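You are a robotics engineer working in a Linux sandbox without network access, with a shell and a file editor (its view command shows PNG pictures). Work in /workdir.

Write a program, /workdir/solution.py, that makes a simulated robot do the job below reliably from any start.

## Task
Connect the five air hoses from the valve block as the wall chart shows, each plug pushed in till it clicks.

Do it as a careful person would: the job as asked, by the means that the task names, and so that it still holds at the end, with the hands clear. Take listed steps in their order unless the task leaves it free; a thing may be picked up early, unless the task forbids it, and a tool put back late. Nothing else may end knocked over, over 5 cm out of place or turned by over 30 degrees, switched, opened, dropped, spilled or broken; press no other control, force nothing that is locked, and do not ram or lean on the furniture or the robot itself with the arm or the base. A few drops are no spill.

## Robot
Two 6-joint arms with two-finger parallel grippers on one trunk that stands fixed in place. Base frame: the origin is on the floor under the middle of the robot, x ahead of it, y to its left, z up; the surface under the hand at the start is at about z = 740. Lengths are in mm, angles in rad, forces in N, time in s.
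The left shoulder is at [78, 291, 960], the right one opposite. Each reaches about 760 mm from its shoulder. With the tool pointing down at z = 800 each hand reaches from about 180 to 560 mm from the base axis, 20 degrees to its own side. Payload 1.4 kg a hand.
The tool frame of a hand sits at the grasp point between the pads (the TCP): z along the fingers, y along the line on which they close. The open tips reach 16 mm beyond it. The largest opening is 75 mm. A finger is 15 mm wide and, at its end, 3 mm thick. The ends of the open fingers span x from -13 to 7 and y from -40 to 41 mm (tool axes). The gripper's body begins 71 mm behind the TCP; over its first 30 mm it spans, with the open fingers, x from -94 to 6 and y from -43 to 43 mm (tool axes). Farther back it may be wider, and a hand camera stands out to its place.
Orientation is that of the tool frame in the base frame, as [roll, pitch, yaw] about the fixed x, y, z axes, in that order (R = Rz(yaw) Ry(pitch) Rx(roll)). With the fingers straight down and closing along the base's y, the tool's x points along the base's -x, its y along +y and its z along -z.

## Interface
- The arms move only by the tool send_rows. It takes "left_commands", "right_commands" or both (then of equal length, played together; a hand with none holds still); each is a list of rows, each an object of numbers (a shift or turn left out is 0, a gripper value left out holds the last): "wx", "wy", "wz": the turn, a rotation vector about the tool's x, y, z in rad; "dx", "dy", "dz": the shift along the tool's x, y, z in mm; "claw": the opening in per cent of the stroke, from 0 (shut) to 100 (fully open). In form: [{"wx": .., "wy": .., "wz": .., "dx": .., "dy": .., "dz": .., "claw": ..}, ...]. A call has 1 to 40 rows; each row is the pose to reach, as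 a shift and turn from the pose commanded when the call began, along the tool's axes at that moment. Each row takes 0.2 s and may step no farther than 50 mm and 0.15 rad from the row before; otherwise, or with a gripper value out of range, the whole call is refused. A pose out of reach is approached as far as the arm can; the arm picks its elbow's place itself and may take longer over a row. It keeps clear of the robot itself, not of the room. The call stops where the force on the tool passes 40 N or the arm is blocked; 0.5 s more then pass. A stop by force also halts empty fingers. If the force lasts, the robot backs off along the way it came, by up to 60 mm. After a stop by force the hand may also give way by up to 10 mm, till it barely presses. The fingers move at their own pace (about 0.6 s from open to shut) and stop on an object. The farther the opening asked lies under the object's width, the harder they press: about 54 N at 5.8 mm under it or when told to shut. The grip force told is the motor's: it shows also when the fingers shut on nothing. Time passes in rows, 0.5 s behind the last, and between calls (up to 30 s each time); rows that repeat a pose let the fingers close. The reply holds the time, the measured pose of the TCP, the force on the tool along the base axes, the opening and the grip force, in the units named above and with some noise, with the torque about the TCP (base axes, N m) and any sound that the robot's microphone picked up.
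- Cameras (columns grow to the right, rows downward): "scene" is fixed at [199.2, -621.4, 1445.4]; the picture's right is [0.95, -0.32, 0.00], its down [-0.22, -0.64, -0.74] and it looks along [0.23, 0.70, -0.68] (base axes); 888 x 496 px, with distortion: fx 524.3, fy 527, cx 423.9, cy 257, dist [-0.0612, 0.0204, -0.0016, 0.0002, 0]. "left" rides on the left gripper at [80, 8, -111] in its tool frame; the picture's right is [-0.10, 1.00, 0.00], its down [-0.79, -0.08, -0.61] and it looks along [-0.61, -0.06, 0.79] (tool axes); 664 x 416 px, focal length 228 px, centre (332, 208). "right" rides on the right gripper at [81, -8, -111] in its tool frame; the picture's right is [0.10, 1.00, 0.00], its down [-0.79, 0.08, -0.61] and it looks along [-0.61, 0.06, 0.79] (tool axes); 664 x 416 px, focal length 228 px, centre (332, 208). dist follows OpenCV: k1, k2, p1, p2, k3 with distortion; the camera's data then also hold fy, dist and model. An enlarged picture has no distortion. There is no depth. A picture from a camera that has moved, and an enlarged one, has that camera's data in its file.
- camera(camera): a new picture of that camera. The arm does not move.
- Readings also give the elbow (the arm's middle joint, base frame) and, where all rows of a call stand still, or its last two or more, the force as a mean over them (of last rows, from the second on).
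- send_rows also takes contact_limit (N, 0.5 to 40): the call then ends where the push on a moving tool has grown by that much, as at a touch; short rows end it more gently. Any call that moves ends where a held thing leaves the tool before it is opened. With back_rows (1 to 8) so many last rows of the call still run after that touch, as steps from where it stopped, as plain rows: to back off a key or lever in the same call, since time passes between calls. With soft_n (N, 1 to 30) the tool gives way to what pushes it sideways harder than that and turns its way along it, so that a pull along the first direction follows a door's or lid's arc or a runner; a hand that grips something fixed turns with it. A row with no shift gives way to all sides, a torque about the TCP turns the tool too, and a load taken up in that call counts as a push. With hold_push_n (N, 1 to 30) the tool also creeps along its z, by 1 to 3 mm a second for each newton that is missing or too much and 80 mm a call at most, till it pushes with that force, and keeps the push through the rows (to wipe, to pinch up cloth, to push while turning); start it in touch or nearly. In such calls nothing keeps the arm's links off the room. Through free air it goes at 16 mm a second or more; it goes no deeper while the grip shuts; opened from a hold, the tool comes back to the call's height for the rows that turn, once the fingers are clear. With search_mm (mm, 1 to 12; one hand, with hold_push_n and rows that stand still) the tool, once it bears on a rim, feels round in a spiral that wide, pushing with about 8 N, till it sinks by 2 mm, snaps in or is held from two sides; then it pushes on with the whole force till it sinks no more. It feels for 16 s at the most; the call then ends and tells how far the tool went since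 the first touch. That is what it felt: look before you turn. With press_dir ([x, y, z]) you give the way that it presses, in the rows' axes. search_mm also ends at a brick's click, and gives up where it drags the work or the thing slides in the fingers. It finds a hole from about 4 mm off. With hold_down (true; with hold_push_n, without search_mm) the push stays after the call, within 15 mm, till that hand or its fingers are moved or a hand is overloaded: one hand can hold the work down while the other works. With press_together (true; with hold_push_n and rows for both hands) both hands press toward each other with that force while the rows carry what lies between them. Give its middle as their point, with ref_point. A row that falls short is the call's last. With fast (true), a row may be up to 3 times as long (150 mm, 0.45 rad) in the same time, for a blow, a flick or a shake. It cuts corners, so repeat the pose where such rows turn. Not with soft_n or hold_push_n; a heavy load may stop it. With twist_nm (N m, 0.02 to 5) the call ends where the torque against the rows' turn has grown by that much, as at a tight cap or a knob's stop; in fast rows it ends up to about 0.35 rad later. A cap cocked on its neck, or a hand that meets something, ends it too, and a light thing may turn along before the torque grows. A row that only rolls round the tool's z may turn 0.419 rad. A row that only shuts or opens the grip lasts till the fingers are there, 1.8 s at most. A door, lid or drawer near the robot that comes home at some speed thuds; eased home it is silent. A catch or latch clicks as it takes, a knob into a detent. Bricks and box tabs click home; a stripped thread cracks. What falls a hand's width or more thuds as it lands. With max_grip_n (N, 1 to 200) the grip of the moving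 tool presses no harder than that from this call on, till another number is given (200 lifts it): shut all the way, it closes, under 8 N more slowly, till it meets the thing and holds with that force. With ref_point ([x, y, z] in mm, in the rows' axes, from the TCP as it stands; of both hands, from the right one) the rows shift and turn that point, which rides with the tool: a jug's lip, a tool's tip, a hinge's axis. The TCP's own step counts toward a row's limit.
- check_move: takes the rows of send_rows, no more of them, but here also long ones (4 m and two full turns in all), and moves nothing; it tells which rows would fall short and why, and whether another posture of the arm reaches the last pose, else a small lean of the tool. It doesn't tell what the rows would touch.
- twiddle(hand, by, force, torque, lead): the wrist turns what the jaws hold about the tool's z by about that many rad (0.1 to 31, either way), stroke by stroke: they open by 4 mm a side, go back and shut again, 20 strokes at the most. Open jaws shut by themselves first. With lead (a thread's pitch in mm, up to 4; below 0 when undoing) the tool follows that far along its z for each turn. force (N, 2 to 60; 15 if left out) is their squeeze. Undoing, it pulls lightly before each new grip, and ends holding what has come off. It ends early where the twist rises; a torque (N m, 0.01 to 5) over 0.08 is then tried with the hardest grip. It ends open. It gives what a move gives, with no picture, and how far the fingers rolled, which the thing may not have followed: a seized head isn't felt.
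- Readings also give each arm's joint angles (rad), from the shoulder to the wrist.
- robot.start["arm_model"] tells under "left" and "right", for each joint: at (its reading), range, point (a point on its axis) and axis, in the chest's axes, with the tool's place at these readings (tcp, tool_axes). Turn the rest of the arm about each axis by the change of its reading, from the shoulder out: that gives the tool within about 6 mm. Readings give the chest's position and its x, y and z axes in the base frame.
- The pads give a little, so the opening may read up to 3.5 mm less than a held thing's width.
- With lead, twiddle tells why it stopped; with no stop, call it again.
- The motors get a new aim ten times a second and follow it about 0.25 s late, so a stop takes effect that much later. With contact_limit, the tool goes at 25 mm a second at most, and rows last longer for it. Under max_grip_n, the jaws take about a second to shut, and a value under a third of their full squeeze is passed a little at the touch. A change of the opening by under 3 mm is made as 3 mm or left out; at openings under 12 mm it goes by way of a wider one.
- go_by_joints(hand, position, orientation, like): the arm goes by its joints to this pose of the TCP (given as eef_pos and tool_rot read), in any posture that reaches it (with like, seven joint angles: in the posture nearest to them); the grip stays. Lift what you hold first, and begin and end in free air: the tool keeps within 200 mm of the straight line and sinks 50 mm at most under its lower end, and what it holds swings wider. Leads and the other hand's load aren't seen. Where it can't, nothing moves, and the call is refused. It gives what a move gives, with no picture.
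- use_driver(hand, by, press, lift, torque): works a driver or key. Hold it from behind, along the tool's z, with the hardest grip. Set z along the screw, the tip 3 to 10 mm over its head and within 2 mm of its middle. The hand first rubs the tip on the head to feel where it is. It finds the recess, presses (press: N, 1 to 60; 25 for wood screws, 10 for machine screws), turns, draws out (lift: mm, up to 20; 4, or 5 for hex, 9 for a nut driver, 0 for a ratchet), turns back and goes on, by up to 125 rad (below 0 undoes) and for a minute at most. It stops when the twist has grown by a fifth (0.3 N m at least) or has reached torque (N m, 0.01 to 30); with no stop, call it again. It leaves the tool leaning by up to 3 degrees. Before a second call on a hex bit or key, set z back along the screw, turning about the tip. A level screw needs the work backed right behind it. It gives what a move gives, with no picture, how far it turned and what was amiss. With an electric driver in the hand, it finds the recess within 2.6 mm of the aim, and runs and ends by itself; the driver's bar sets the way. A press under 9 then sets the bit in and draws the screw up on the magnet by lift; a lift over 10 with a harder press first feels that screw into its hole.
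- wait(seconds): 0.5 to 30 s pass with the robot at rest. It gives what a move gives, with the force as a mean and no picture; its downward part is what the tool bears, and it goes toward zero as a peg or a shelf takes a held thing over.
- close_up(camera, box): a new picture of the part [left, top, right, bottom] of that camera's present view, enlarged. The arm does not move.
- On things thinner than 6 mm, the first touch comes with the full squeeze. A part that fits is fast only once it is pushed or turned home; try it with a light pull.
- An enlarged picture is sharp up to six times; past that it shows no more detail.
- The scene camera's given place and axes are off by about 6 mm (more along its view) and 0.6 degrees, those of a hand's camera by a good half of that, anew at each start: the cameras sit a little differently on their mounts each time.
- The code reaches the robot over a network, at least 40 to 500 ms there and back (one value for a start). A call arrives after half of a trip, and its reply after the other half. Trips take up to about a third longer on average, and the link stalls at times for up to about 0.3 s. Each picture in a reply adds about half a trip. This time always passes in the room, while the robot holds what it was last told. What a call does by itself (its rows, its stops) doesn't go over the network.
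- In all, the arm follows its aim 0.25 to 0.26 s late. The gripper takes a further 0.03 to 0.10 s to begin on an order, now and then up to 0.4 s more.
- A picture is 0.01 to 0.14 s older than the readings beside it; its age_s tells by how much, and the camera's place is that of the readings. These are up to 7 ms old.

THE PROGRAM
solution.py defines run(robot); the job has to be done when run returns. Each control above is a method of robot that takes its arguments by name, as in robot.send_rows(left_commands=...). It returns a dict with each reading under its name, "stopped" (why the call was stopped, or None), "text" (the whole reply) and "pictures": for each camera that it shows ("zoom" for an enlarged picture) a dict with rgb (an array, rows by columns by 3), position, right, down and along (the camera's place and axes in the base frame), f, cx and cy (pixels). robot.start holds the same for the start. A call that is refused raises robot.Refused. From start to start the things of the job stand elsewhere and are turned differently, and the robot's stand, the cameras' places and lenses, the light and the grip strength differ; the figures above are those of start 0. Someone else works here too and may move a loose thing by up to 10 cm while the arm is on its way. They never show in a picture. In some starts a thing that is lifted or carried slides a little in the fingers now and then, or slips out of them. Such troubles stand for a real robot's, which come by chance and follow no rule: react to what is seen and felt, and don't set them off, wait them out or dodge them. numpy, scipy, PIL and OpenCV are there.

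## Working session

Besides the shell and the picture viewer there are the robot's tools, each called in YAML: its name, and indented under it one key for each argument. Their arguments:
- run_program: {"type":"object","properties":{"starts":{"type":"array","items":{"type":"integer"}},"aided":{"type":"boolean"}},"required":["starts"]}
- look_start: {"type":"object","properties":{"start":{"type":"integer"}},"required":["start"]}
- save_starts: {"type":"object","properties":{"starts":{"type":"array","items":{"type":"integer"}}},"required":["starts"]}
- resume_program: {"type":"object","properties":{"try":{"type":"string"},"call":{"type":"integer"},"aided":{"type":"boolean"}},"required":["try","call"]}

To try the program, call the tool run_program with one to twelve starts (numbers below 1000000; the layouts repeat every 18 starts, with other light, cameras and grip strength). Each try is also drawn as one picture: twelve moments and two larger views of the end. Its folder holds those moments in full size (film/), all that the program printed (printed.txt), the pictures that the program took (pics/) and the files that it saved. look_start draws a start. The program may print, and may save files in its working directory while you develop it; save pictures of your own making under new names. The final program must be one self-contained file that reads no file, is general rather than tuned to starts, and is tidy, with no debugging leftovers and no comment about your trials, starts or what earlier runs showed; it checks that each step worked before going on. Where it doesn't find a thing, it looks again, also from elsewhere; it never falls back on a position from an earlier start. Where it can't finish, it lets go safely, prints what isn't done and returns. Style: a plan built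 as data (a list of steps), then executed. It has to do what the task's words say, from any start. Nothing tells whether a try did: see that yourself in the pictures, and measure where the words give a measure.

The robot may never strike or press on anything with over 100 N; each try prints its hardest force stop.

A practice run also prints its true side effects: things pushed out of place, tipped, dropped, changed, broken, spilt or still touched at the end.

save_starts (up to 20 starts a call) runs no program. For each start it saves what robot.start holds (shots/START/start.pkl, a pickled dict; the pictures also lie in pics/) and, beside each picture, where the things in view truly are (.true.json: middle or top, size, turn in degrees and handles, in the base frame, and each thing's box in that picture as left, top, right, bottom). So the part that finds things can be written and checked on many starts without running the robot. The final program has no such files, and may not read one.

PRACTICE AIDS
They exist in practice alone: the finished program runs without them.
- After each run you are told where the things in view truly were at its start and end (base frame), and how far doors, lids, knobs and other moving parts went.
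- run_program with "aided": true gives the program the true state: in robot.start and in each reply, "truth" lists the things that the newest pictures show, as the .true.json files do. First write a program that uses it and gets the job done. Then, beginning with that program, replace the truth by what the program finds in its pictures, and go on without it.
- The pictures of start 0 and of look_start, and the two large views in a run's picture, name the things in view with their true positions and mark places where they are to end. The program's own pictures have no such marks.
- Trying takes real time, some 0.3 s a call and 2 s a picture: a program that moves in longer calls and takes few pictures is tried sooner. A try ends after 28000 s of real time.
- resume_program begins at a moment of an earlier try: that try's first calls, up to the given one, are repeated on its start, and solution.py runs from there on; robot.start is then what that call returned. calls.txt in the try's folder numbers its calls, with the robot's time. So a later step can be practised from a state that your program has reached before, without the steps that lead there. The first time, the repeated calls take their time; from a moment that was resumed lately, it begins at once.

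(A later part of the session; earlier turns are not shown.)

```bash
cd /workdir && ls && wc -l src/*.py && cat src/p1*.py src/p2_*.py
```

```text
__pycache__
base.py
dev.py
e1.py
e2.py
e3.py
e4.py
ed.py
ev.sh
geo.py
harness.py
hooks.py
kin.py
lg.sh
model.py
mont.py
old
pics
probe1.py
probe2.pkl
probe2.py
ps.py
res1.py
rs.py
runs
shots
sm.sh
solution.py
src
st.py
start0
sv.py
t1.py
t10.py
t11.py
t12.py
t13.py
t14.py
t15.py
t2.py
t3.py
t4.py
t5.py
t6.py
t7.py
t8.py
t9.py
tl.py
tv.py
v
  176 src/p1_geometry.py
  232 src/p2_arm.py
  100 src/p2b_path.py
  181 src/p3_rack.py
  248 src/p4_plugs.py
   74 src/p5_setup.py
  251 src/p6_hand.py
  324 src/p7_job.py
 1586 total
"""Connect five air hoses between the valve block and the ports that the wall chart names.

All planning is done in the rack's frame: its origin lies on the table under the middle valve's
socket, x points into the rack, y to the left and z up. Lengths are in mm and forces in N.
"""
import contextlib
import functools
import itertools
from dataclasses import dataclass, replace

import cv2
import numpy as np
from scipy.optimize import least_squares, linear_sum_assignment
from scipy.spatial import cKDTree
from scipy.spatial.transform import Rotation

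X, Y, Z = np.eye(3)

# The rack and the chart behind it.
SOCKETS = np.array([[0.0, y, 42.0] for y in (300, 170, 72, 36, 0, -36, -72, -150, -228, -306)])
VALVES = (2, 3, 4, 5, 6)
PORTS = (0, 1, 7, 8, 9)
RING_INNER, RING_OUTER = 5.5, 8.5
LABEL_RISE = 20.5
CHART_ROWS = np.array([[150.5, 0.0, 292.0 - 37.6 * row] for row in range(5)])
BAR_LEFT, BAR_RIGHT, BAR_HEIGHT = 125.1, -65.3, 19.0
CHART_VALVE_Y, CHART_PORT_Y = 159.5, -130.0
HUES = {"red": 0.0, "yellow": 48.0, "green": 135.0, "blue": 220.0}
COLOURS = (*HUES, "white")

# A plug, measured along its axis from its rear end.
COLLAR_END, SLEEVE_END, SHOULDER_END, PLUG_LENGTH = 6.0, 24.0, 31.7, 44.6
SLEEVE_MIDDLE = (COLLAR_END + SLEEVE_END) / 2
COLLAR_RADIUS, PLUG_RADIUS, NOSE_RADIUS = 4.95, 6.65, 2.95
NOSE_LENGTH = PLUG_LENGTH - SHOULDER_END
HOSE_LENGTH = 408.0
ENTRY_FORCE, CLICK_FORCES, TEST_PULL = 12.0, (21.5, 23.0, 26.0), 9.0

# The gripper, in tool axes. The heel is the fingertips' corner on the camera's side.
STROKE = 75.0
HEEL, TOE = np.array([[6.0, 0.0, 16.0], [-6.5, 0.0, 16.0]])

# What the hands keep clear of, as lower and upper corners: the rack's plate, blocks, coils and
# knobs, the wall and the things beside the rack; and, in the base frame, the robot's own stand.
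ROOM_BOXES = np.array([[(-7, -350, 0), (110, 350, 8)], [(0, -340, 0), (110, 340, 74)],
                       [(8, -92, 0), (110, 92, 95)], [(18, -330, 0), (110, -130, 102)],
                       [(145, -900, 0), (400, 900, 900)], [(-170, -900, 0), (150, -430, 170)],
                       [(-60, 450, 0), (150, 900, 170)]], float)
STAND = np.array([(-200, -430, 788), (160, 430, 862)], float)
AMPLE_ROOM = 12.0


class Setback(Exception):
    """A step did not work out; it may be tried again."""


# ---------------------------------------------------------------- geometry

def unit(vector):
    return vector / np.linalg.norm(vector, axis=-1, keepdims=True)


def turn(rotation_vector):
    return cv2.Rodrigues(np.array(rotation_vector, float))[0]


def turn_of(matrix):
    return cv2.Rodrigues(np.ascontiguousarray(matrix))[0].ravel()


def frame(position, axes):
    result = np.eye(4)
    result[:3, :3], result[:3, 3] = axes, position
    return result


def inverse(pose):
    return frame(-pose[:3, :3].T @ pose[:3, 3], pose[:3, :3].T)


def carry(pose, points):
    return np.asarray(points, float) @ pose[:3, :3].T + pose[:3, 3]


def shifted(pose, shift):
    return frame(pose[:3, 3] + shift, pose[:3, :3])


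def between(first, last, share):
    step = inverse(first) @ last
    return first @ frame(share * step[:3, 3], turn(share * turn_of(step[:3, :3])))


def attitude(yaw, tilt, roll=0.0):
    """Tool axes, from degrees: the fingers hang down, lean ahead by tilt and face along yaw."""
    lean = Rotation.from_euler("ZXY", [yaw, roll, -tilt], degrees=True)
    return lean.as_matrix() @ np.diag([-1.0, 1.0, -1.0])


def grid(centre, across, down, half_width, half_height, pitch):
    """Points of a plane patch, as rows by columns by 3."""
    columns = np.arange(-round(half_width / pitch), round(half_width / pitch) + 1) * pitch
    rows = np.arange(-round(half_height / pitch), round(half_height / pitch) + 1) * pitch
    return centre + columns[None, :, None] * across + rows[:, None, None] * down


def gripper_parts(opening):
    """Corner points of the two fingers and of the gripper's body, in tool axes."""
    outline = [(6, 16, 3), (-6.5, 16, 3), (6, -8, 8), (-28, -8, 8), (6, -50, 22),
               (-50, -32, 16), (-70, -45, 22), (-97, -52, 22), (6, -71, 22)]
    fingers = [np.array([(x, side * (opening / 2 + share * thickness), z)
                         for x, z, thickness in outline for share in (0, 1)]) for side in (-1, 1)]
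    body = np.array(list(itertools.product((-94, 6), (-43, 43), (-71, -110))), float)
    return [*fingers, body]


@functools.lru_cache
def hand_points(opening):
    """Points along the edges of the fingers, the gripper's body and its camera, in tool axes."""
    *fingers, body = gripper_parts(opening)
    camera = np.array(list(itertools.product((58, 108), (-32, 32), (-98, -145))), float)
    edges = [(finger[first], finger[last]) for finger in fingers for inner in (0, 1)
             for chain in ((1, 5, 9, 17), (1, 3, 7, 11, 13, 15, 9))
             for first, last in itertools.pairwise(np.array(chain) - inner)]
    edges += [(box[first], box[last]) for box in (body, camera)
              for first, last in ((0, 2), (2, 6), (6, 4), (4, 0), (1, 3), (5, 7))]
    return np.linspace(*np.swapaxes(edges, 0, 1), 12).reshape(-1, 3)


def gap_to_boxes(points, boxes):
    outside = np.maximum(boxes[:, 0] - points[:, None], points[:, None] - boxes[:, 1])
    return (np.linalg.norm(np.maximum(outside, 0), axis=-1)
            + np.minimum(outside.max(axis=-1), 0)).min()


class View:
    """A hand camera's picture together with the camera's place in the rack's frame."""

    def __init__(self, picture, joints, camera, gripper):
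        self.rgb = picture["rgb"].astype(np.float32)
        self.focal = picture["f"]
        self.centre = np.array([picture["cx"], picture["cy"]]) - 0.5
        self.joints = joints
        self.camera = camera
        self.free = np.ones(self.rgb.shape[:2], np.float32)
        for part in gripper:
            cv2.fillConvexPoly(self.free, cv2.convexHull(self.project(part).astype(np.int32)), 0)

    @property
    def eye(self):
        return self.camera[:3, 3]

    def project(self, points):
        local = carry(inverse(self.camera), points)
        return local[..., :2] / np.maximum(local[..., 2:], 1.0) * self.focal + self.centre

    def bearings(self, pixels):
        """Unit rays through the pixels, in the camera's own axes."""
        flat = (np.asarray(pixels, float) - self.centre) / self.focal
        return unit(np.concatenate([flat, np.ones_like(flat[..., :1])], axis=-1))

    def bearing_of(self, points):
        return unit(carry(inverse(self.camera), points))

    def sample(self, points, image=None):
        """The picture at a rows by columns array of points."""
        pixels = self.project(points).astype(np.float32)
        return cv2.remap(self.rgb if image is None else image, pixels, None, cv2.INTER_LINEAR)

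    def shows(self, points):
        return self.sample(points, self.free) > 0.99

    def pixel_size(self, point, normal):
        """The longest stretch of a plane that one pixel covers there."""
        sight = point - self.eye
        return (sight @ self.camera[:3, 2]) / self.focal / max(abs(unit(sight) @ normal), 0.01)


# ---------------------------------------------------------------- the arms

class Chain:
    """An arm's kinematics as its motors report them, in the robot's base frame."""

    USED = [0, 1, 3, 4, 5, 6]
    # A nearly straight elbow makes the arm unsteady, so it keeps a wider margin than other joints.
    LEAST_ELBOW = 0.55
    WARINESS = np.array([(1, 1, 5, 1, 1, 1), (-1, -1, -1, -1, -1, -1)]).T

    def __init__(self, start, hand):
        model = start["arm_model"][hand]
        chest = np.array(start["chest position"], float)
        self.zero = np.array(model["at"])[self.USED]
        self.limits = np.array(model["range"])[self.USED]
        self.limits[2, 0] = self.LEAST_ELBOW
        self.points = np.array(model["point"])[self.USED] + chest
        self.axes = unit(np.array(model["axis"])[self.USED])
        tool_axes = Rotation.from_matrix(np.array(model["tool_axes"]).T).as_matrix()
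        self.tool = frame(np.array(model["tcp"]) + chest, tool_axes)

    def forward(self, joints):
        """The tool's pose, and a point on each joint's axis with that axis."""
        axes, shift = np.eye(3), np.zeros(3)
        points, directions = np.empty((6, 3)), np.empty((6, 3))
        for index, (point, axis) in enumerate(zip(self.points, self.axes)):
            points[index], directions[index] = axes @ point + shift, axes @ axis
            axes = axes @ turn(axis * (joints[index] - self.zero[index]))
            shift = points[index] - axes @ point
        return frame(shift, axes) @ self.tool, points, directions

    def pose(self, joints):
        return self.forward(joints)[0]

    def solve(self, pose, joints=None):
        """Joint angles for a pose, whatever their limits; None if it is out of reach."""
        if joints is None:
            joints = self.guess(pose)
        for _ in range(40):
            now, points, axes = self.forward(joints)
            miss = np.r_[pose[:3, 3] - now[:3, 3], 200 * turn_of(pose[:3, :3] @ now[:3, :3].T)]
            if np.linalg.norm(miss) < 0.02:
                return joints
            slopes = np.hstack([np.cross(axes, now[:3, 3] - points), 200 * axes])
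            step = np.linalg.solve(slopes @ slopes.T + 9 * np.eye(6), slopes @ miss)
            joints = joints + step / max(1.0, np.abs(step).max() / 0.5)
        return None

    def guess(self, pose):
        wrist = carry(pose @ inverse(self.tool), self.points[5]) - self.points[0]
        heading = np.arctan2(wrist[1], wrist[0])
        joints = np.array([heading * self.axes[0, 2], 0.4, 1.8, 0.8, 1.57, 0.0])
        now, _, axes = self.forward(joints)
        joints[5] = turn_of(pose[:3, :3] @ now[:3, :3].T) @ axes[5]
        return joints

    def margin(self, joints):
        """How far the joints are from their nearest limit; below zero if they cannot be had."""
        if joints is None:
            return -1.0
        return ((joints[:, None] - self.limits) / self.WARINESS).min()


class Arm:
    """One arm with its camera: where it truly is in the rack's frame, and how it is moved."""

    STIFFNESS = np.array([80.0, 80.0, 80.0, 10.0, 10.0, 10.0]) * 1000
    MID_JOINTS = np.array([0.5, 0.5, 1.7, 0.7, 1.6, 0.4])
    # The unknown errors: the joints' offsets and gains, the shoulder's shift and turn, the
    # camera's shift and turn, and the gripper's shift.
    USUAL = np.r_[[0.0] * 12, -500, 0, -740, [0.0] * 12]
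    SPREAD = np.r_[[0.04] * 6, [0.012] * 6, 200, 200, 15, 0.02, 0.03, 0.05,
                   [3.0] * 3, [0.006] * 3, [3.0] * 3]

    def __init__(self, robot, hand):
        self.robot, self.hand = robot, hand
        self.side = 1 if hand == "left" else -1
        self.chain = Chain(robot.start, hand)
        self.errors = self.USUAL.copy()
        self.sightings, self.fingertips = [], []
        self.boxes = ROOM_BOXES
        self.take(robot.start)
        self.command, self.command_known = self.reading, True
        picture = robot.start["pictures"][hand]
        axes = np.array([picture["right"], picture["down"], picture["along"]]).T
        camera = frame(picture["position"], Rotation.from_matrix(axes).as_matrix())
        self.mount = inverse(self.reading) @ camera
        self.lens = picture

    def take(self, reply):
        axes = Rotation.from_euler("xyz", reply[f"{self.hand}_tool_rot"]).as_matrix()
        rough = np.array(reply[f"{self.hand}_joint angles"])[Chain.USED]
        self.reply = reply
        self.reading = frame(reply[f"{self.hand}_eef_pos"], axes)
        self.opening = reply[f"{self.hand}_width"]
        exact = self.chain.solve(self.reading, rough)
        self.joints = rough if exact is None else exact

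    # Where the arm truly is.

    def base(self, errors=None):
        errors = self.errors if errors is None else errors
        axes, shoulder = turn(errors[15:18]), self.chain.points[0]
        return frame(shoulder + errors[12:15] - axes @ shoulder, axes)

    def tool_at(self, joints, errors=None):
        errors = self.errors if errors is None else errors
        true_joints = joints + errors[:6] + errors[6:12] * (joints - self.MID_JOINTS)
        return self.base(errors) @ self.chain.pose(true_joints) @ frame(errors[24:], np.eye(3))

    def camera_mount(self, errors=None):
        errors = self.errors if errors is None else errors
        return shifted(self.mount, errors[18:21]) @ frame(0, turn(errors[21:24]))

    @property
    def tool(self):
        return self.tool_at(self.joints)

    def joints_for(self, pose, near=None):
        pose = inverse(self.base()) @ pose @ frame(-self.errors[24:], np.eye(3))
        true_joints = self.chain.solve(pose, near)
        if true_joints is None:
            return None
        offsets, gains = self.errors[:6], self.errors[6:12]
        return (true_joints - offsets + gains * self.MID_JOINTS) / (1 + gains)

    def nearest_joints(self, pose, near=None):
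        """The joint angles, safely within their limits, that bring the hand nearest to a pose."""
        def miss(joints):
            step = inverse(pose) @ self.tool_at(joints)
            return np.r_[step[:3, 3], 100 * turn_of(step[:3, :3])]

        joints = self.joints_for(pose, near)
        if self.chain.margin(joints) >= 0.04:
            return joints
        bounds = (self.chain.limits + 0.04 * self.chain.WARINESS).T
        first = next(guess for guess in (near, joints, self.MID_JOINTS) if guess is not None)
        return least_squares(miss, np.clip(first, *bounds), bounds=bounds, xtol=1e-4).x

    def misses(self, errors):
        """By how many milliradians each landmark lies beside where the camera saw it."""
        mount = self.camera_mount(errors)
        parts = [unit(carry(inverse(self.tool_at(joints, errors) @ mount), points)) - bearings
                 for joints, points, bearings in self.sightings]
        parts += [unit(carry(inverse(mount), points)) - bearings
                  for points, bearings in self.fingertips]
        return 1000 * np.vstack(parts)

    def calibrate(self):
        """Fit the arm's errors to all the landmarks that it has seen."""
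        def residuals(scaled):
            misses = self.misses(self.USUAL + scaled * self.SPREAD).ravel() / 1.5
            return np.r_[misses / (1 + (misses / 2) ** 2) ** 0.25, scaled]

        fit = least_squares(residuals, (self.errors - self.USUAL) / self.SPREAD, ftol=1e-4)
        self.errors = self.USUAL + fit.x * self.SPREAD

    # Pictures.

    def look(self, at=None, zoom=1.0):
        """A picture of the whole view, or an enlarged one round a point."""
        tool = self.tool
        camera = tool @ self.camera_mount()
        if at is None:
            reply = self.robot.camera(camera=self.hand)
        else:
            size = np.array(self.lens["rgb"].shape[1::-1])
            half = size / zoom / 2
            middle = np.clip(View(self.lens, None, camera, []).project(at), half, size - half)
            box = [int(round(edge)) for edge in (*(middle - half), *(middle + half))]
            reply = self.robot.close_up(camera=self.hand, box=box)
        picture = reply["pictures"][self.hand if at is None else "zoom"]
        gripper = [carry(tool, part) for part in gripper_parts(self.opening)]
        return View(picture, self.joints, camera, gripper)

    # Motion.

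    def send(self, commands, opening=None, pace=45.0):
        """Run through poses given as the motors read them; a stop on the way is a setback."""
        poses = []
        for last, command in zip([self.command, *commands], commands):
            step = inverse(last) @ command
            count = max(np.linalg.norm(step[:3, 3]) / pace,
                        np.linalg.norm(turn_of(step[:3, :3])) / 0.14, 1)
            shares = np.linspace(0, 1, int(np.ceil(count)) + 1)[1:-1]
            poses += [between(last, command, share) for share in shares] + [command]
        for first in range(0, len(poses), 40):
            self.send_batch(poses[first:first + 40], opening)

    def send_batch(self, poses, opening):
        names = ("dx", "dy", "dz", "wx", "wy", "wz")
        claw = {} if opening is None else {"claw": 100 * opening / STROKE}
        steps = (inverse(self.command) @ pose for pose in poses)
        rows = [dict(zip(names, map(float, (*step[:3, 3], *turn_of(step[:3, :3])))), **claw)
                for step in steps]
        self.take(self.robot.send_rows(**{f"{self.hand}_commands": rows}))
        if self.reply["stopped"] or "out of reach" in self.reply["text"]:
            self.command, self.command_known = self.reading, False
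            raise Setback(f"the {self.hand} arm {self.reply['stopped'] or 'fell short'}")
        self.command = poses[-1]

    def follow(self, path, opening=None, pace=45.0):
        self.send([self.chain.pose(joints) for joints in path], opening, pace)

    def grip(self, opening):
        self.send([self.command], opening)

    def lead(self):
        """How far the motors' aims lie ahead of the joints."""
        aims = self.chain.solve(self.command, self.joints)
        return np.zeros(6) if aims is None else aims - self.joints

    def reachable_joints(self, pose):
        joints = self.joints_for(pose)
        if self.chain.margin(joints) < 0:
            raise Setback(f"the {self.hand} arm does not reach the place")
        return joints

    def glide(self, pose, pace=15.0):
        """Go straight to a pose nearby."""
        self.follow([self.reachable_joints(pose)], pace=pace)

    def settle(self, pose, tolerance=0.7, tries=4, pace=10.0):
        """Go straight to a pose nearby and make up for what the soft joints fall short."""
        joints = self.reachable_joints(pose)
        for attempt in range(tries):
            step = (joints - self.joints) * (1.0 if attempt < 2 else 0.7)
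            self.follow([self.joints + np.clip(self.lead(), -0.04, 0.04) + step], pace=pace)
            if np.linalg.norm(self.tool[:3, 3] - pose[:3, 3]) < tolerance:
                break
```

```bash
cd /workdir && cat src/p7*.py
```

```text
# ---------------------------------------------------------------- the job

# Where a hand looks from when a plug is not seen from the sides, as in FIRST_LOOKS.
TABLE_LOOKS = ((320, 250, 930, 0, -12), (320, 60, 930, 0, -12), (330, 420, 900, 0, -20),
               (330, 150, 900, -40, 10), (330, 330, 900, 40, 10))


@dataclass(frozen=True)
class Step:
    """Plug one end of a hose into a socket; its other end belongs in the socket named mate."""

    colour: str
    socket: int
    mate: int

    def __str__(self):
        return f"the {self.colour} hose's plug at its {'valve' if self.socket in VALVES else 'port'}"

    def ranked(self, plugs):
        """The hose's loose plugs, first the one that lies on this socket's side."""
        side = SOCKETS[self.socket, 1] - SOCKETS[self.mate, 1]
        return sorted(plugs, key=lambda plug: -side * plug.middle[1])


class Bench:
    """Both arms, and what is known of the hoses."""

    def __init__(self, robot):
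        self.arms = [Arm(robot, hand) for hand in ("left", "right")]
        self.seated = {}
        self.spots, self.clutter, self.crossings = {}, {}, set()
        self.carrying = None

    def note_seated(self, seated):
        self.seated = seated
        corners = np.array([(-SHOULDER_END - 5, -PLUG_RADIUS, -PLUG_RADIUS),
                            (0, PLUG_RADIUS, PLUG_RADIUS)])
        for arm in self.arms:
            arm.boxes = np.array([*ROOM_BOXES, *(SOCKETS[socket] + corners for socket in seated)])

    def park(self):
        for arm in sorted(self.arms, key=lambda arm: arm.reading[2, 3]):
            arm.park()

    def nearer_first(self, point):
        return sorted(self.arms, key=lambda arm: arm.side * (arm.base()[1, 3] - point[1]))

    def pushers(self, socket):
        """The arms that can push a plug into the socket."""
        plug = home_in(SOCKETS[socket])
        held = plug.moved(inverse(PUSHING_GRASPS[0].pose(plug)))
        return [arm for arm in self.nearer_first(plug.middle)
                if pushing_roll(arm, held, SOCKETS[socket], 0.085) is not None]

    # Finding loose plugs.

    def survey(self, arms, sharp=False):
        """Note what lies on the table, and where plugs may be, as these arms see it."""
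        self.spots = {colour: [] for colour in COLOURS}
        for arm in arms:
            views = [arm.look((x, arm.side * y, 0), 2.6)
                     for x in (-250, -80) for y in (260, 70)] if sharp else [arm.look()]
            shares, eye = table_shares(views), views[0].eye
            if sharp:
                self.crossings |= crossings(shares)
            for colour, share in shares.items():
                self.clutter.setdefault(colour, []).append(TABLE[share > 0.3])
                self.spots[colour] += [
                    (score - 1e-4 * np.linalg.norm(place - eye), place, arm)
                    for score, place in sleeve_spots(share)
                    if all(np.linalg.norm(np.cross(home_in(SOCKETS[socket]).middle - eye,
                                                   unit(place - eye))) > 13
                           for socket in self.seated)]

    def survey_from_sides(self, sharp=False):
        self.park()
        self.clutter, self.crossings = {}, set()
        self.survey(self.arms, sharp)

    def gaps(self, places):
        """How far each of these places of a plug lies from the hoses of other colours."""
        others = [points for colour, seen in self.clutter.items() if colour != places[0].colour
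                  for points in seen]
        return cKDTree(np.vstack(others)).query([place.hull() for place in places])[0].min(axis=1)

    def identify(self, colour, count, found=(), where=lambda place: True):
        """Look closely at the likely spots of a colour till so many plugs are known."""
        found = list(found)
        spots = sorted((spot for spot in self.spots[colour] if where(spot[1])),
                       key=lambda spot: -spot[0])
        for _, place, arm in spots[:8]:
            if len(found) < count and all(np.linalg.norm(place - plug.middle) > 16
                                          for plug in found):
                plug = fit_plug(arm.look(place, 6), Plug(colour, place, X), Leeway(7.0, np.pi))
                if plug.quality > (0.43 if colour == "white" else 0.35) and all(
                        np.linalg.norm(plug.middle - other.middle) > 12 for other in found):
                    found.append(level(plug))
        return found

    def loose_plugs(self, colour):
        """The hose's loose plugs; looks from other places too if the last survey shows none."""
        count = 2 - list(self.seated.values()).count(colour)
        found = self.identify(colour, count)
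        for index, (look, arm) in enumerate(itertools.product(TABLE_LOOKS, self.arms)):
            if len(found) == count or (found and index >= 4):
                break
            with contextlib.suppress(Setback):
                arm.travel(arm.own_pose(*look))
                self.survey([arm])
                found = self.identify(colour, count, found)
            arm.park()
        return found

    # Moving plugs.

    def resting_pose(self, arm, grasp, plug, step):
        """Where to lay a plug down: near, in the open, and handy for the arm that plugs it in."""
        places = [Plug(plug.colour, np.array([x, y, PLUG_RADIUS]), turn(yaw * Z) @ X)
                  for x in range(-250, -89, 20) for y in range(-340, 341, 20)
                  for yaw in np.radians(np.arange(-120, 121, 30))]
        if step.mate in self.seated:
            anchor = SOCKETS[step.mate] - 70 * X
            places = [place for place in places
                      if np.linalg.norm(place.at(-30.0) - anchor) < HOSE_LENGTH - 90]
        costs = [np.linalg.norm(place.middle - plug.middle) + 12 * max(0.0, 26 - gap)
                 + 150 * np.linalg.norm(place.direction - plug.direction)
                 for place, gap in zip(places, self.gaps(places))]
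        upright, pushers = replace(grasp, roll=0.0, skew=0.0), self.pushers(step.socket)
        for index in np.argsort(costs):
            if upright.room(arm, places[index]) > 15 and any(
                    all(replace(PUSHING_GRASPS[0], skew=skew).room(pusher, places[index]) > 15
                        for skew in (-15, 15)) for pusher in pushers):
                return upright.pose(places[index])
        return grasp.pose(plug)

    def take_up(self, arm, grasp, plug, step):
        self.carrying = arm, grasp, plug, step
        return pick(arm, plug, grasp)

    def put_down(self):
        """Lay down the plug that a hand holds, if any, and lift that hand clear."""
        if self.carrying is not None:
            (arm, grasp, plug, step), self.carrying = self.carrying, None
            try:
                if 3 < arm.opening < 14.5:
                    held = plug.moved(inverse(grasp.pose(plug)))
                    lower(arm, self.resting_pose(arm, grasp, plug, step), held)
            finally:
                let_go(arm)

    def move_aside(self, plug, step, variant):
        """Lay a plug where it is easy to take; tells whether a hand could get at it."""
        arms = self.nearer_first(plug.middle)
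        way = choose(ways_to_take(plug, arms, MOVING_GRASPS, (8.0, 4.0, 2.0)), variant)
        if way:
            self.take_up(*way, plug, step)
            self.put_down()
        return bool(way)

    def draw_out(self, step, stuck, variant):
        """Pull a hose into the open, so that a plug that is hidden or out of reach follows it."""
        self.survey_from_sides(sharp=True)
        seen = stretches(step.colour, np.vstack(self.clutter[step.colour]))
        if not seen:
            raise Setback(f"the {step.colour} hose is not to be seen")
        middles, anchor = np.array([stretch.middle for stretch in seen]), SOCKETS[step.mate]
        costs = (np.linalg.norm(middles - stuck[0].at(-40.0), axis=1) if stuck
                 else -np.linalg.norm(middles - anchor, axis=1))
        costs += 8 * np.maximum(0.0, 12 - self.gaps(seen))
        costs += np.random.default_rng(variant).uniform(0, 150 * variant, len(seen))
        for index in np.argsort(costs):
            arms = self.nearer_first(middles[index])
            for arm, grasp in ways_to_take(seen[index], arms, HOSE_GRASPS, (6.0,)):
                target = np.array([-220.0, (anchor[1] + middles[index, 1]) / 2, PLUG_RADIUS])
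                return tug(arm, seen[index], grasp, target)
        raise Setback(f"no part of the {step.colour} hose is in reach")

    def clear_under(self, step, plan, variant):
        """Move away a plug of another hose that could not be got at once the socket is filled."""
        def under(place):
            return place[0] > -70 and abs(place[1] - SOCKETS[step.socket, 1]) < 55

        waiting = [other for other in plan
                   if other.colour != step.colour and other.socket not in self.seated]
        for other in {other.colour: other for other in waiting}.values():
            for plug in self.identify(other.colour, 1, where=under):
                if self.move_aside(plug, other, variant):
                    return True
        return False

    def plug_in(self, plug, step, variant):
        """Take the plug and push it home; tells whether it lay so that this could be done."""
        arms = self.pushers(step.socket)
        way = choose(ways_to_take(plug, arms, PUSHING_GRASPS, (8.0, 4.0)), variant)
        if not way:
            return False
        arm, grasp = way
        held = self.take_up(arm, grasp, plug, step)
        roll = pushing_roll(arm, held, SOCKETS[step.socket])
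        if roll is None or not firmly_held(held):
            raise Setback(f"the {step.colour} plug cannot be pushed as it lies in the fingers")
        click_home(arm, enter(arm, held, SOCKETS[step.socket], roll), roll)
        self.carrying = None
        try:
            let_go(arm)
        finally:
            self.note_seated({**self.seated, step.socket: step.colour})
        return True

    def connect(self, step, plan, attempt):
        """Carry out one step. Later attempts take the plug in other ways."""
        for moves in range(5):
            self.survey_from_sides()
            if attempt < 3 and moves < 2 and self.clear_under(step, plan, attempt):
                continue
            plugs = step.ranked(self.loose_plugs(step.colour))
            for plug in plugs:
                if (moves or attempt % 3 < 2) and self.plug_in(plug, step, attempt // 2):
                    return
                if self.move_aside(plug, step, attempt):
                    break
            else:
                self.draw_out(step, plugs, attempt)
                raise Setback(f"no loose {step.colour} plug is in sight and reach")
        raise Setback(f"the {step.colour} plug does not stay where it can be taken")

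    def shows_seated(self, socket):
        """Whether a socket's plug is seen in it, from the sides or else from close by."""
        def seen_by(arm):
            return fit_plug(arm.look(plug.middle, 6), plug, Leeway(10.0, 0.1, 4.0)).quality > 0.3

        plug = home_in(SOCKETS[socket], self.seated[socket])
        self.park()
        arms = self.nearer_first(plug.middle)
        if any(map(seen_by, arms)):
            return True
        arms[0].travel(frame(SOCKETS[socket] + 75 * (Z - X), attitude(0, 20)), STROKE)
        return seen_by(arms[0])

    def inspect(self):
        """Look at each filled socket once more, and strike out those whose plug is gone."""
        self.note_seated({socket: colour for socket, colour in self.seated.items()
                          if self.shows_seated(socket)})

    def persist(self, action, attempts):
        """Try an action till it works; after each setback the hands let go and withdraw."""
        troubles = Setback, self.arms[0].robot.Refused
        for attempt in range(attempts):
            try:
                return action(attempt)
            except troubles as trouble:
                reason = str(trouble)
            for tidy_up in (self.put_down, self.park):
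                with contextlib.suppress(*troubles):
                    tidy_up()
        raise Setback(reason)


def get_ready(bench):
    """Calibrate both arms and read the chart; gives its rows."""
    for arm in bench.arms:
        bench.persist(lambda _: bench.park(), 3)
        bench.persist(lambda _, arm=arm: calibrate_arm(arm), 3)
    bench.persist(lambda _: bench.park(), 3)
    reader = bench.nearer_first(CHART_ROWS[2])[0]
    return bench.persist(lambda attempt: study_chart(reader, 25.0 * reader.side * attempt), 4)


def make_plan(bench, chart):
    """The steps in their order. A hose comes after those that lie on it, and otherwise before those
    that will arch over it; of its ends, first comes the one that drags the other end least."""
    def hindrance(row):
        return (sum((other[0], row[0]) in bench.crossings for other in waiting),
                min((-plug.middle[0] for plug in plugs[row[0]]), default=np.inf))

    def drag(step):
        return sum(np.linalg.norm(plug.middle - SOCKETS[step.socket])
                   for plug in step.ranked(plugs[step.colour])[1:])

    bench.survey_from_sides()
    plugs = {colour: bench.identify(colour, 2) for colour in COLOURS}
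    bench.survey_from_sides(sharp=True)
    plan, waiting = [], list(chart)
    while waiting:
        colour, valve, port = row = min(waiting, key=hindrance)
        plan += sorted((Step(colour, valve, port), Step(colour, port, valve)), key=drag)
        waiting.remove(row)
    return plan


def execute(bench, plan):
    """Work through the plan, coming back to steps that failed; gives why each of those failed."""
    reasons = {}
    for _ in range(3):
        for step in plan:
            if step.socket not in bench.seated:
                try:
                    bench.persist(lambda attempt, step=step: bench.connect(step, plan, attempt), 6)
                except Setback as setback:
                    reasons[step] = str(setback)
        with contextlib.suppress(Setback):
            bench.persist(lambda _: bench.inspect(), 2)
        if len(bench.seated) == len(plan):
            break
    return {step: reasons.get(step, "it has come out again")
            for step in plan if step.socket not in bench.seated}


def run(robot):
    bench = Bench(robot)
    try:
        chart = get_ready(bench)
        plan = bench.persist(lambda _: make_plan(bench, chart), 3)
        undone = execute(bench, plan)
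    except Setback as setback:
        undone = {"all five hoses": str(setback)}
    with contextlib.suppress(Setback):
        bench.persist(lambda _: bench.park(), 3)
    for what, reason in undone.items():
        print(f"Not done: {what} ({reason}).")
    if not undone:
        print("All five hoses are connected as the chart shows.")
```

```bash
cd /workdir && cat src/p2b*.py src/p4*.py
```

```text
    def load(self, joints, point, force):
        """The lead of the aims that makes the hand press with this force and hold its attitude."""
        reading, points, axes = self.chain.forward(joints)
        to_read = reading @ inverse(self.tool_at(joints))
        levers = np.cross(axes, carry(to_read, point) - points)
        return levers @ (to_read[:3, :3] @ force) / self.STIFFNESS

    def press(self, pose, point, force):
        """Bear on a point with a force that rises, stays for a moment and eases off again."""
        joints = self.reachable_joints(pose)
        lead = self.load(joints, point, force)
        rise = np.linspace(0, 1, 2 + int(np.linalg.norm(force) / 4))
        self.follow([joints + share * lead for share in (*rise[1:], 1, 1, *rise[::-1])])

    # Keeping clear of the room.

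    def clearance(self, joints, opening, held=None):
        """The least gap between the hand, with the plug it holds, and the things round it. The
        robot itself keeps a little off its stand, going by its motors' readings."""
        points = hand_points(opening)
        if held is not None:
            points = np.vstack([points, held.hull()])
        return min(gap_to_boxes(carry(self.tool_at(joints), points), self.boxes),
                   gap_to_boxes(carry(self.chain.pose(joints), points), STAND[None]) - 2)

    def room_at(self, pose, opening, margin):
        """The clearance at a pose; there is none if the joints are left less than this margin."""
        joints = self.joints_for(pose)
        return self.clearance(joints, opening) if self.chain.margin(joints) > margin else -np.inf

    def leg(self, first, last):
        """Joint angles along a way that is as straight as the joints' limits allow."""
        start, end = self.tool_at(first)[:3, 3], self.tool_at(last)[:3, 3]
        count = max(np.linalg.norm(end - start) / 34, np.abs(last - first).max() / 0.11, 1)
        path = []
        for share in np.linspace(0, 1, int(np.ceil(count)) + 1)[1:-1]:
            joints = first + share * (last - first)
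            pose = frame(start + share * (end - start), self.tool_at(joints)[:3, :3])
            path.append(self.nearest_joints(pose, joints))
        return [*path, last]

    def room_along(self, path, opening, held):
        return min(AMPLE_ROOM, *(self.clearance(joints, opening, held) for joints in path))

    def way_up(self, joints, height, opening, held):
        """A way to a height: straight up, or aslant where that leaves more room."""
        pose = self.tool_at(joints)
        rise = height - pose[2, 3]
        if rise < 5:
            return [joints]
        tops = [self.nearest_joints(shifted(pose, rise * (Z + slant * X)), joints)
                for slant in (0.0, -0.3, 0.4)]
        return max(([joints, *self.leg(joints, top)] for top in tops),
                   key=lambda path: self.room_along(path[1:], opening, held))

    def route(self, goal, opening, held):
        """The lowest way up, across and down that leaves ample room, or else the clearest."""
        routes = {}
        for height in (75, 105, 140, 180, 220, 260):
            up, down = (self.way_up(end, height, opening, held) for end in (self.joints, goal))
            across = self.leg(up[-1], down[-1])
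            room = self.room_along([up[-1], *across], opening, held)
            routes.setdefault(room, up[1:] + across + down[-2::-1])
            if room == AMPLE_ROOM:
                break
        return routes[max(routes)]

    def travel(self, goal, opening=None, held=None):
        widest = self.opening if opening is None else max(opening, self.opening)
        path = self.route(self.reachable_joints(goal), widest, held)
        self.follow(path, opening, 45.0 if held is None else 25.0)

    def lift(self, rise, held=None):
        path = self.way_up(self.joints, self.tool[2, 3] + rise, self.opening, held)
        self.follow(path[1:], pace=10.0)

    def own_pose(self, x, y, z, yaw=0.0, tilt=0.0, roll=0.0):
        """A pose given for the left arm in the base frame, mirrored for the right arm and
        brought within the joints' limits."""
        axes = attitude(self.side * yaw, tilt, self.side * roll)
        pose = frame(carry(self.base(), (x, self.side * y, z)), axes)
        return self.tool_at(self.nearest_joints(pose))

    def park(self):
        """Wait at the side, out of the other arm's way, with the table in view."""
        goal = self.own_pose(290, 440, 970, 0, -8, -15)
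        if np.linalg.norm(self.tool[:3, 3] - goal[:3, 3]) > 25:
            self.travel(goal)
        if not self.command_known:
            self.jump(self.joints_for(goal))

    def jump(self, joints):
        """Go by the joints through free air; after that the motors' aims are known again."""
        pose = self.chain.pose(joints)
        orientation = Rotation.from_matrix(pose[:3, :3]).as_euler("xyz")
        self.take(self.robot.go_by_joints(
            hand=self.hand, position=pose[:3, 3].tolist(), orientation=orientation.tolist(),
            like=np.insert(joints, 2, 0.0).tolist()))
        self.command, self.command_known = pose, True


# ---------------------------------------------------------------- seeing the plugs

@dataclass
class Plug:
    """A plug's pose: the middle of its coloured sleeve, and the way its nose points."""

    colour: str
    middle: np.ndarray
    direction: np.ndarray
    quality: float = 0.0

    def at(self, station):
        return self.middle + np.multiply.outer(station - SLEEVE_MIDDLE, self.direction)

    def moved(self, pose):
        return Plug(self.colour, carry(pose, self.middle), pose[:3, :3] @ self.direction,
                    self.quality)

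    def hull(self):
        return self.at(np.linspace(0, PLUG_LENGTH, 6))

    @property
    def yaw(self):
        return np.degrees(np.arctan2(self.direction[1], self.direction[0]))


DARK, TINTED, PLAIN, SEAM = range(4)


def plug_outline():
    """Edge points as rows of station, radius, angle from the eye's side, the way out across the
    edge (along the axis, or 0 for sideways), and what lies inside it."""
    def sides(first, last, radius, count, kind):
        return [(station, radius, side * 1.52, 0, kind)
                for side in (-1, 1) for station in np.linspace(first, last, count)]

    def arc(station, radius, count, kind, way=1):
        return [(station, radius, angle, way, kind) for angle in np.linspace(-1.15, 1.15, count)]

    return np.array(sides(1.0, 5.0, COLLAR_RADIUS, 5, DARK)
                    + arc(0.6, COLLAR_RADIUS - 0.1, 12, DARK, -1)
                    + arc(COLLAR_END, COLLAR_RADIUS, 16, SEAM)
                    + sides(7.4, SLEEVE_END - 1, PLUG_RADIUS, 9, TINTED)
                    + arc(SLEEVE_END - 0.3, PLUG_RADIUS, 16, TINTED)
                    + sides(SLEEVE_END + 1, SHOULDER_END - 1, PLUG_RADIUS, 2, PLAIN)
                    + arc(SHOULDER_END - 0.6, PLUG_RADIUS - 0.05, 10, PLAIN)
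                    + sides(PLUG_LENGTH - 5, PLUG_LENGTH - 1, NOSE_RADIUS, 3, PLAIN)
                    + arc(PLUG_LENGTH - 0.7, NOSE_RADIUS - 0.1, 6, PLAIN)).T


OUTLINE = plug_outline()
TABLE = grid(np.array([-186.0, 0.0, PLUG_RADIUS]), Y, X, 560, 189, 1.5)


def outline_points(eye, middles, directions):
    """For many poses of a plug, its edge points and the way out across each edge."""
    station, radius, angle, way, _ = OUTLINE[:, None, :, None]
    middles, directions = middles[:, None], directions[:, None]
    sideways = unit(np.cross(directions, eye - middles))
    from_behind = (directions * (eye - middles)).sum(axis=-1, keepdims=True) < 0
    facing = np.cross(sideways, directions) * np.where(from_behind & (way < 0), -1, 1)
    outward = np.cos(angle) * facing + np.sin(angle) * sideways
    points = middles + (station - SLEEVE_MIDDLE) * directions + radius * outward
    forward = np.cross(np.cos(angle) * sideways - np.sin(angle) * facing, points - eye)
    return points, np.where(way == 0, outward, way * unit(forward))


def tint(rgb, colour):
    """How strongly each pixel leans to the colour, in steps of a just clear difference."""
    if colour == "white":
        return np.log(rgb.min(axis=-1) + 10) / 0.15
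    angle = np.radians(HUES[colour] - np.array([0, 120, 240], np.float32))
    return np.arcsinh(rgb @ np.cos(angle) / 40) * 2.5


def edge_fit(view, colour, blur):
    """A function that tells, for many poses, how far the picture bears out each edge point."""
    light = np.log(view.rgb + 10)
    plain = 1 - sum(colour_shares(view.rgb).values())
    signed = blurred(np.dstack([-light.max(axis=-1) / 0.3, tint(view.rgb, colour), plain]), blur)
    detail = (blurred(light, blur) - blurred(light, 3 * blur)) / 0.1
    kind = OUTLINE[4].astype(int)
    if colour == "white":
        kind[(kind == TINTED) & (OUTLINE[3] > 0)] = PLAIN
    on_nose = OUTLINE[0] > SHOULDER_END

    def responses(poses):
        middles, directions = poses[:, :3], poses[:, 3:]
        points, across = outline_points(view.eye, middles, directions)
        across = across * ((points - view.eye) @ view.camera[:3, 2:3]) * 1.3 * blur / view.focal
        inner, outer = view.sample(points - across, signed), view.sample(points + across, signed)
        change = view.sample(points - across, detail) - view.sample(points + across, detail)
        step = inner - outer
        strength = np.choose(kind, [step[..., 0], step[..., 1], np.linalg.norm(change, axis=-1),
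                                    step[..., 0] - step[..., 1]])
        strength = strength / (1 + np.abs(strength)) * np.where(kind == PLAIN, inner[..., 2], 1)
        shoulders = (middles + (SHOULDER_END - SLEEVE_MIDDLE) * directions - view.eye)[:, None]
        rays = points[:, on_nose] - view.eye
        shares = (shoulders @ directions[..., None]) / (rays @ directions[..., None] + 1e-9)
        passing = np.linalg.norm(shares * rays - shoulders, axis=-1)
        strength[:, on_nose] *= (passing > PLUG_RADIUS) | (shares[..., 0] > 1)
        return strength

    return responses


@dataclass(frozen=True)
class Leeway:
    """How far a plug may be from a guess, in mm and rad: how widely it is sought in the guess's
    plane, and by how much it is likely to rise or tip out of that plane, to lie nearer or farther
    than guessed, and to have turned."""

    reach: float
    swing: float
    rise: float = 2.0
    tip: float = 0.05
    depth: float = 50.0
    turn: float = np.inf


def fit_plug(view, guess, leeway, normal=Z, half_gap=np.inf):
    """The pose of a plug that suits the picture best, near the plane through the guess that has
    this normal. Edges that lie over half_gap beside its axis count as hidden."""
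    def swung(middles, direction, angles, pivot):
        turned = np.cos(angles) * direction + np.sin(angles) * np.cross(normal, direction)
        return np.hstack([middles + (SLEEVE_MIDDLE - pivot) * (turned - direction), unit(turned)])

    def evolve(poses, stages):
        for softness, responses in stages:
            for _ in range(5):
                shifts, directions = poses[:, :3] - guess.middle, poses[:, 3:]
                strays = np.c_[shifts @ normal / leeway.rise, directions @ normal / leeway.tip,
                               shifts @ sight / leeway.depth, directions @ aside / leeway.turn]
                scores = responses(poses)[:, in_view].mean(axis=1)
                scores -= 0.012 * np.log1p(strays ** 2).sum(axis=1)
                best = poses[np.argsort(-scores)[:20]]
                first, second, third = best[random.integers(20, size=(3, 200))]
                jitter = random.normal(0, softness, (200, 6)) * np.repeat([1.0, 0.07], 3)
                jitter[:, :3] += random.normal(0, 4 * softness, (200, 1)) * sight
                poses = first + random.uniform(0, 0.8, (200, 1)) * (second - third + jitter)
                poses = np.vstack([best, np.hstack([poses[:, :3], unit(poses[:, 3:])])])
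            angles = np.linspace(-0.3, 0.3, 61)[:, None]
            poses = np.vstack([poses, swung(best[0, :3], best[0, 3:], angles, COLLAR_END)])
        plug = Plug(guess.colour, best[0, :3], best[0, 3:])
        plug.quality = scores.max() * looks_like_plug(view, plug)
        return plug

    random = np.random.default_rng(0)
    sight, aside = unit(guess.middle - view.eye), np.cross(normal, guess.direction)
    in_view = np.abs(OUTLINE[1] * np.sin(OUTLINE[2])) < half_gap
    count = 1500 if leeway.swing < 1 else 4000
    shifts = random.normal(0, leeway.reach / 2, (count, 2)) @ [guess.direction, aside]
    angles = random.uniform(-leeway.swing, leeway.swing, (count, 1))
    seeds = swung(guess.middle + shifts, guess.direction, angles, SLEEVE_MIDDLE)
    pixels_per_mm = view.focal / ((guess.middle - view.eye) @ view.camera[:3, 2])
    stages = [(softness, edge_fit(view, guess.colour, max(softness * pixels_per_mm, 0.9)))
              for softness in (1.3, 0.7, 0.35, 0.2)]
    return max(evolve(seeds, stages), evolve(seeds, stages[2:]), key=lambda plug: plug.quality)


def looks_like_plug(view, plug):
    """Whether a sleeve of the right colour and a dark collar lie where the pose has them."""
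    sideways = unit(np.cross(plug.direction, view.eye - plug.middle))
    outward = unit(np.cross(sideways, plug.direction) + np.outer((-1, 0, 1), sideways))[:, None]
    sleeve = view.sample(plug.at(np.arange(COLLAR_END, SLEEVE_END)) + PLUG_RADIUS * outward)
    collar = view.sample(plug.at(np.arange(1.0, COLLAR_END - 1)) + COLLAR_RADIUS * outward)
    shares = {colour: share.mean() for colour, share in colour_shares(sleeve).items()}
    if plug.colour in shares:
        return shares[plug.colour] > max(0.1, 0.4 * sum(shares.values()))
    contrast = np.percentile(sleeve.max(axis=-1), 75) / (np.median(collar.max(axis=-1)) + 1)
    return sum(shares.values()) < 0.35 and contrast > 1.6


def table_shares(views):
    """A plan of the table from pictures taken at one place: each colour's share in its points."""
    rgb, shown = np.zeros(TABLE.shape, np.float32), np.zeros(TABLE.shape[:2], bool)
    for view in views:
        covered = view.shows(TABLE) & (unit(TABLE - view.eye)[..., 2] < -0.45)
        rgb[covered] = view.sample(TABLE)[covered]
        shown |= covered
    shares = colour_shares(rgb)
    grey = rgb.min(axis=-1)
    filled = np.where(shown, grey, np.median(grey[shown]) if shown.any() else 0)
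    table = cv2.medianBlur(filled.astype(np.uint8), 31).astype(np.float32) + 1
    shares["white"] = np.clip((grey / table - 1.08) / 0.15, 0, 1) * (chroma(rgb) < 0.25 * grey)
    return {colour: share * shown for colour, share in shares.items()}


def sleeve_spots(share):
    """(score, place) for each lone patch of a colour that is about as large as a sleeve."""
    scores = blurred(share, 2.3) - 1.5 * blurred(share, 9.0)
    return [(score, TABLE[round(row), round(column)])
            for score, column, row in peaks(scores, 0.3, 13)]


def hose_mask(share):
    """The patches of a colour that are longer than any part of a plug."""
    _, labels, boxes, _ = cv2.connectedComponentsWithStats(np.uint8(share > 0.3))
    return np.uint8((labels > 0) & (np.hypot(boxes[:, 2], boxes[:, 3]) > 24)[labels])


def crossings(shares):
    """Pairs of an upper and a lower hose: the upper one fills a gap in the lower one."""
    def grown(mask, size):
        return cv2.dilate(mask, cv2.getStructuringElement(cv2.MORPH_ELLIPSE, (size, size)))

    def pieces(mask, filling):
        return len(np.unique(cv2.connectedComponents(mask | filling)[1][mask > 0]))

    masks = {colour: hose_mask(share) for colour, share in shares.items()}
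    return {(upper, lower) for upper, lower in itertools.permutations(masks, 2)
            if pieces(masks[lower], grown(masks[upper], 5) & grown(masks[lower], 51))
            < pieces(masks[lower], 0)}


def stretches(colour, points):
    """The short straight stretches of a hose, each posed like a plug, from its points."""
    found = []
    for point in points[::8]:
        near = points[np.linalg.norm(points - point, axis=1) < 14]
        spreads, axes = np.linalg.eigh((near - near.mean(axis=0)).T @ (near - near.mean(axis=0)))
        if spreads[2] > max(8 * spreads[1], 40 * len(near)):
            found.append(Plug(colour, near.mean(axis=0), axes[:, 2]))
    return found


def find_hole(view, socket, plug, tool):
    """Where the socket's middle shows on the rack's face, seen past the plug in the fingers."""
    pitch, half, reach = 0.125, 11.0, 7.0
    points = grid(socket, Y, Z, half, half, pitch)
    usable = np.ones_like(view.free)
    offset = tool[:3, 1] * ((plug.middle - tool[:3, 3]) @ tool[:3, 1])
    rounds = np.array([(0, np.cos(angle), np.sin(angle)) for angle in np.arange(0, 6.28, 0.3)])
    hiding = [carry(tool, finger) + offset for finger in gripper_parts(11.0)[:2]]
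    hiding += [np.vstack([plug.at(station) + (radius + 0.5) * rounds for station in (0.0, end)])
               for end, radius in ((SHOULDER_END, PLUG_RADIUS), (PLUG_LENGTH, NOSE_RADIUS))]
    for part in hiding:
        cv2.fillConvexPoly(usable, cv2.convexHull(view.project(part).astype(np.int32)), 0)
    mask = (view.sample(points, usable) > 0.99).astype(np.float32)
    rings = ring_shape(grid(0, Y, Z, half + reach, half + reach, pitch)).astype(np.float32)
    scores = cv2.matchTemplate(rings, blueness(view.sample(points)), cv2.TM_CCOEFF_NORMED, mask=mask)
    found = peaks(np.nan_to_num(scores, posinf=0, neginf=0), 0.6, 9)
    if mask.mean() < 0.1 or not found:
        return None
    _, column, row = found[0]
    return socket + (reach - column * pitch) * Y + (reach - row * pitch) * Z
```

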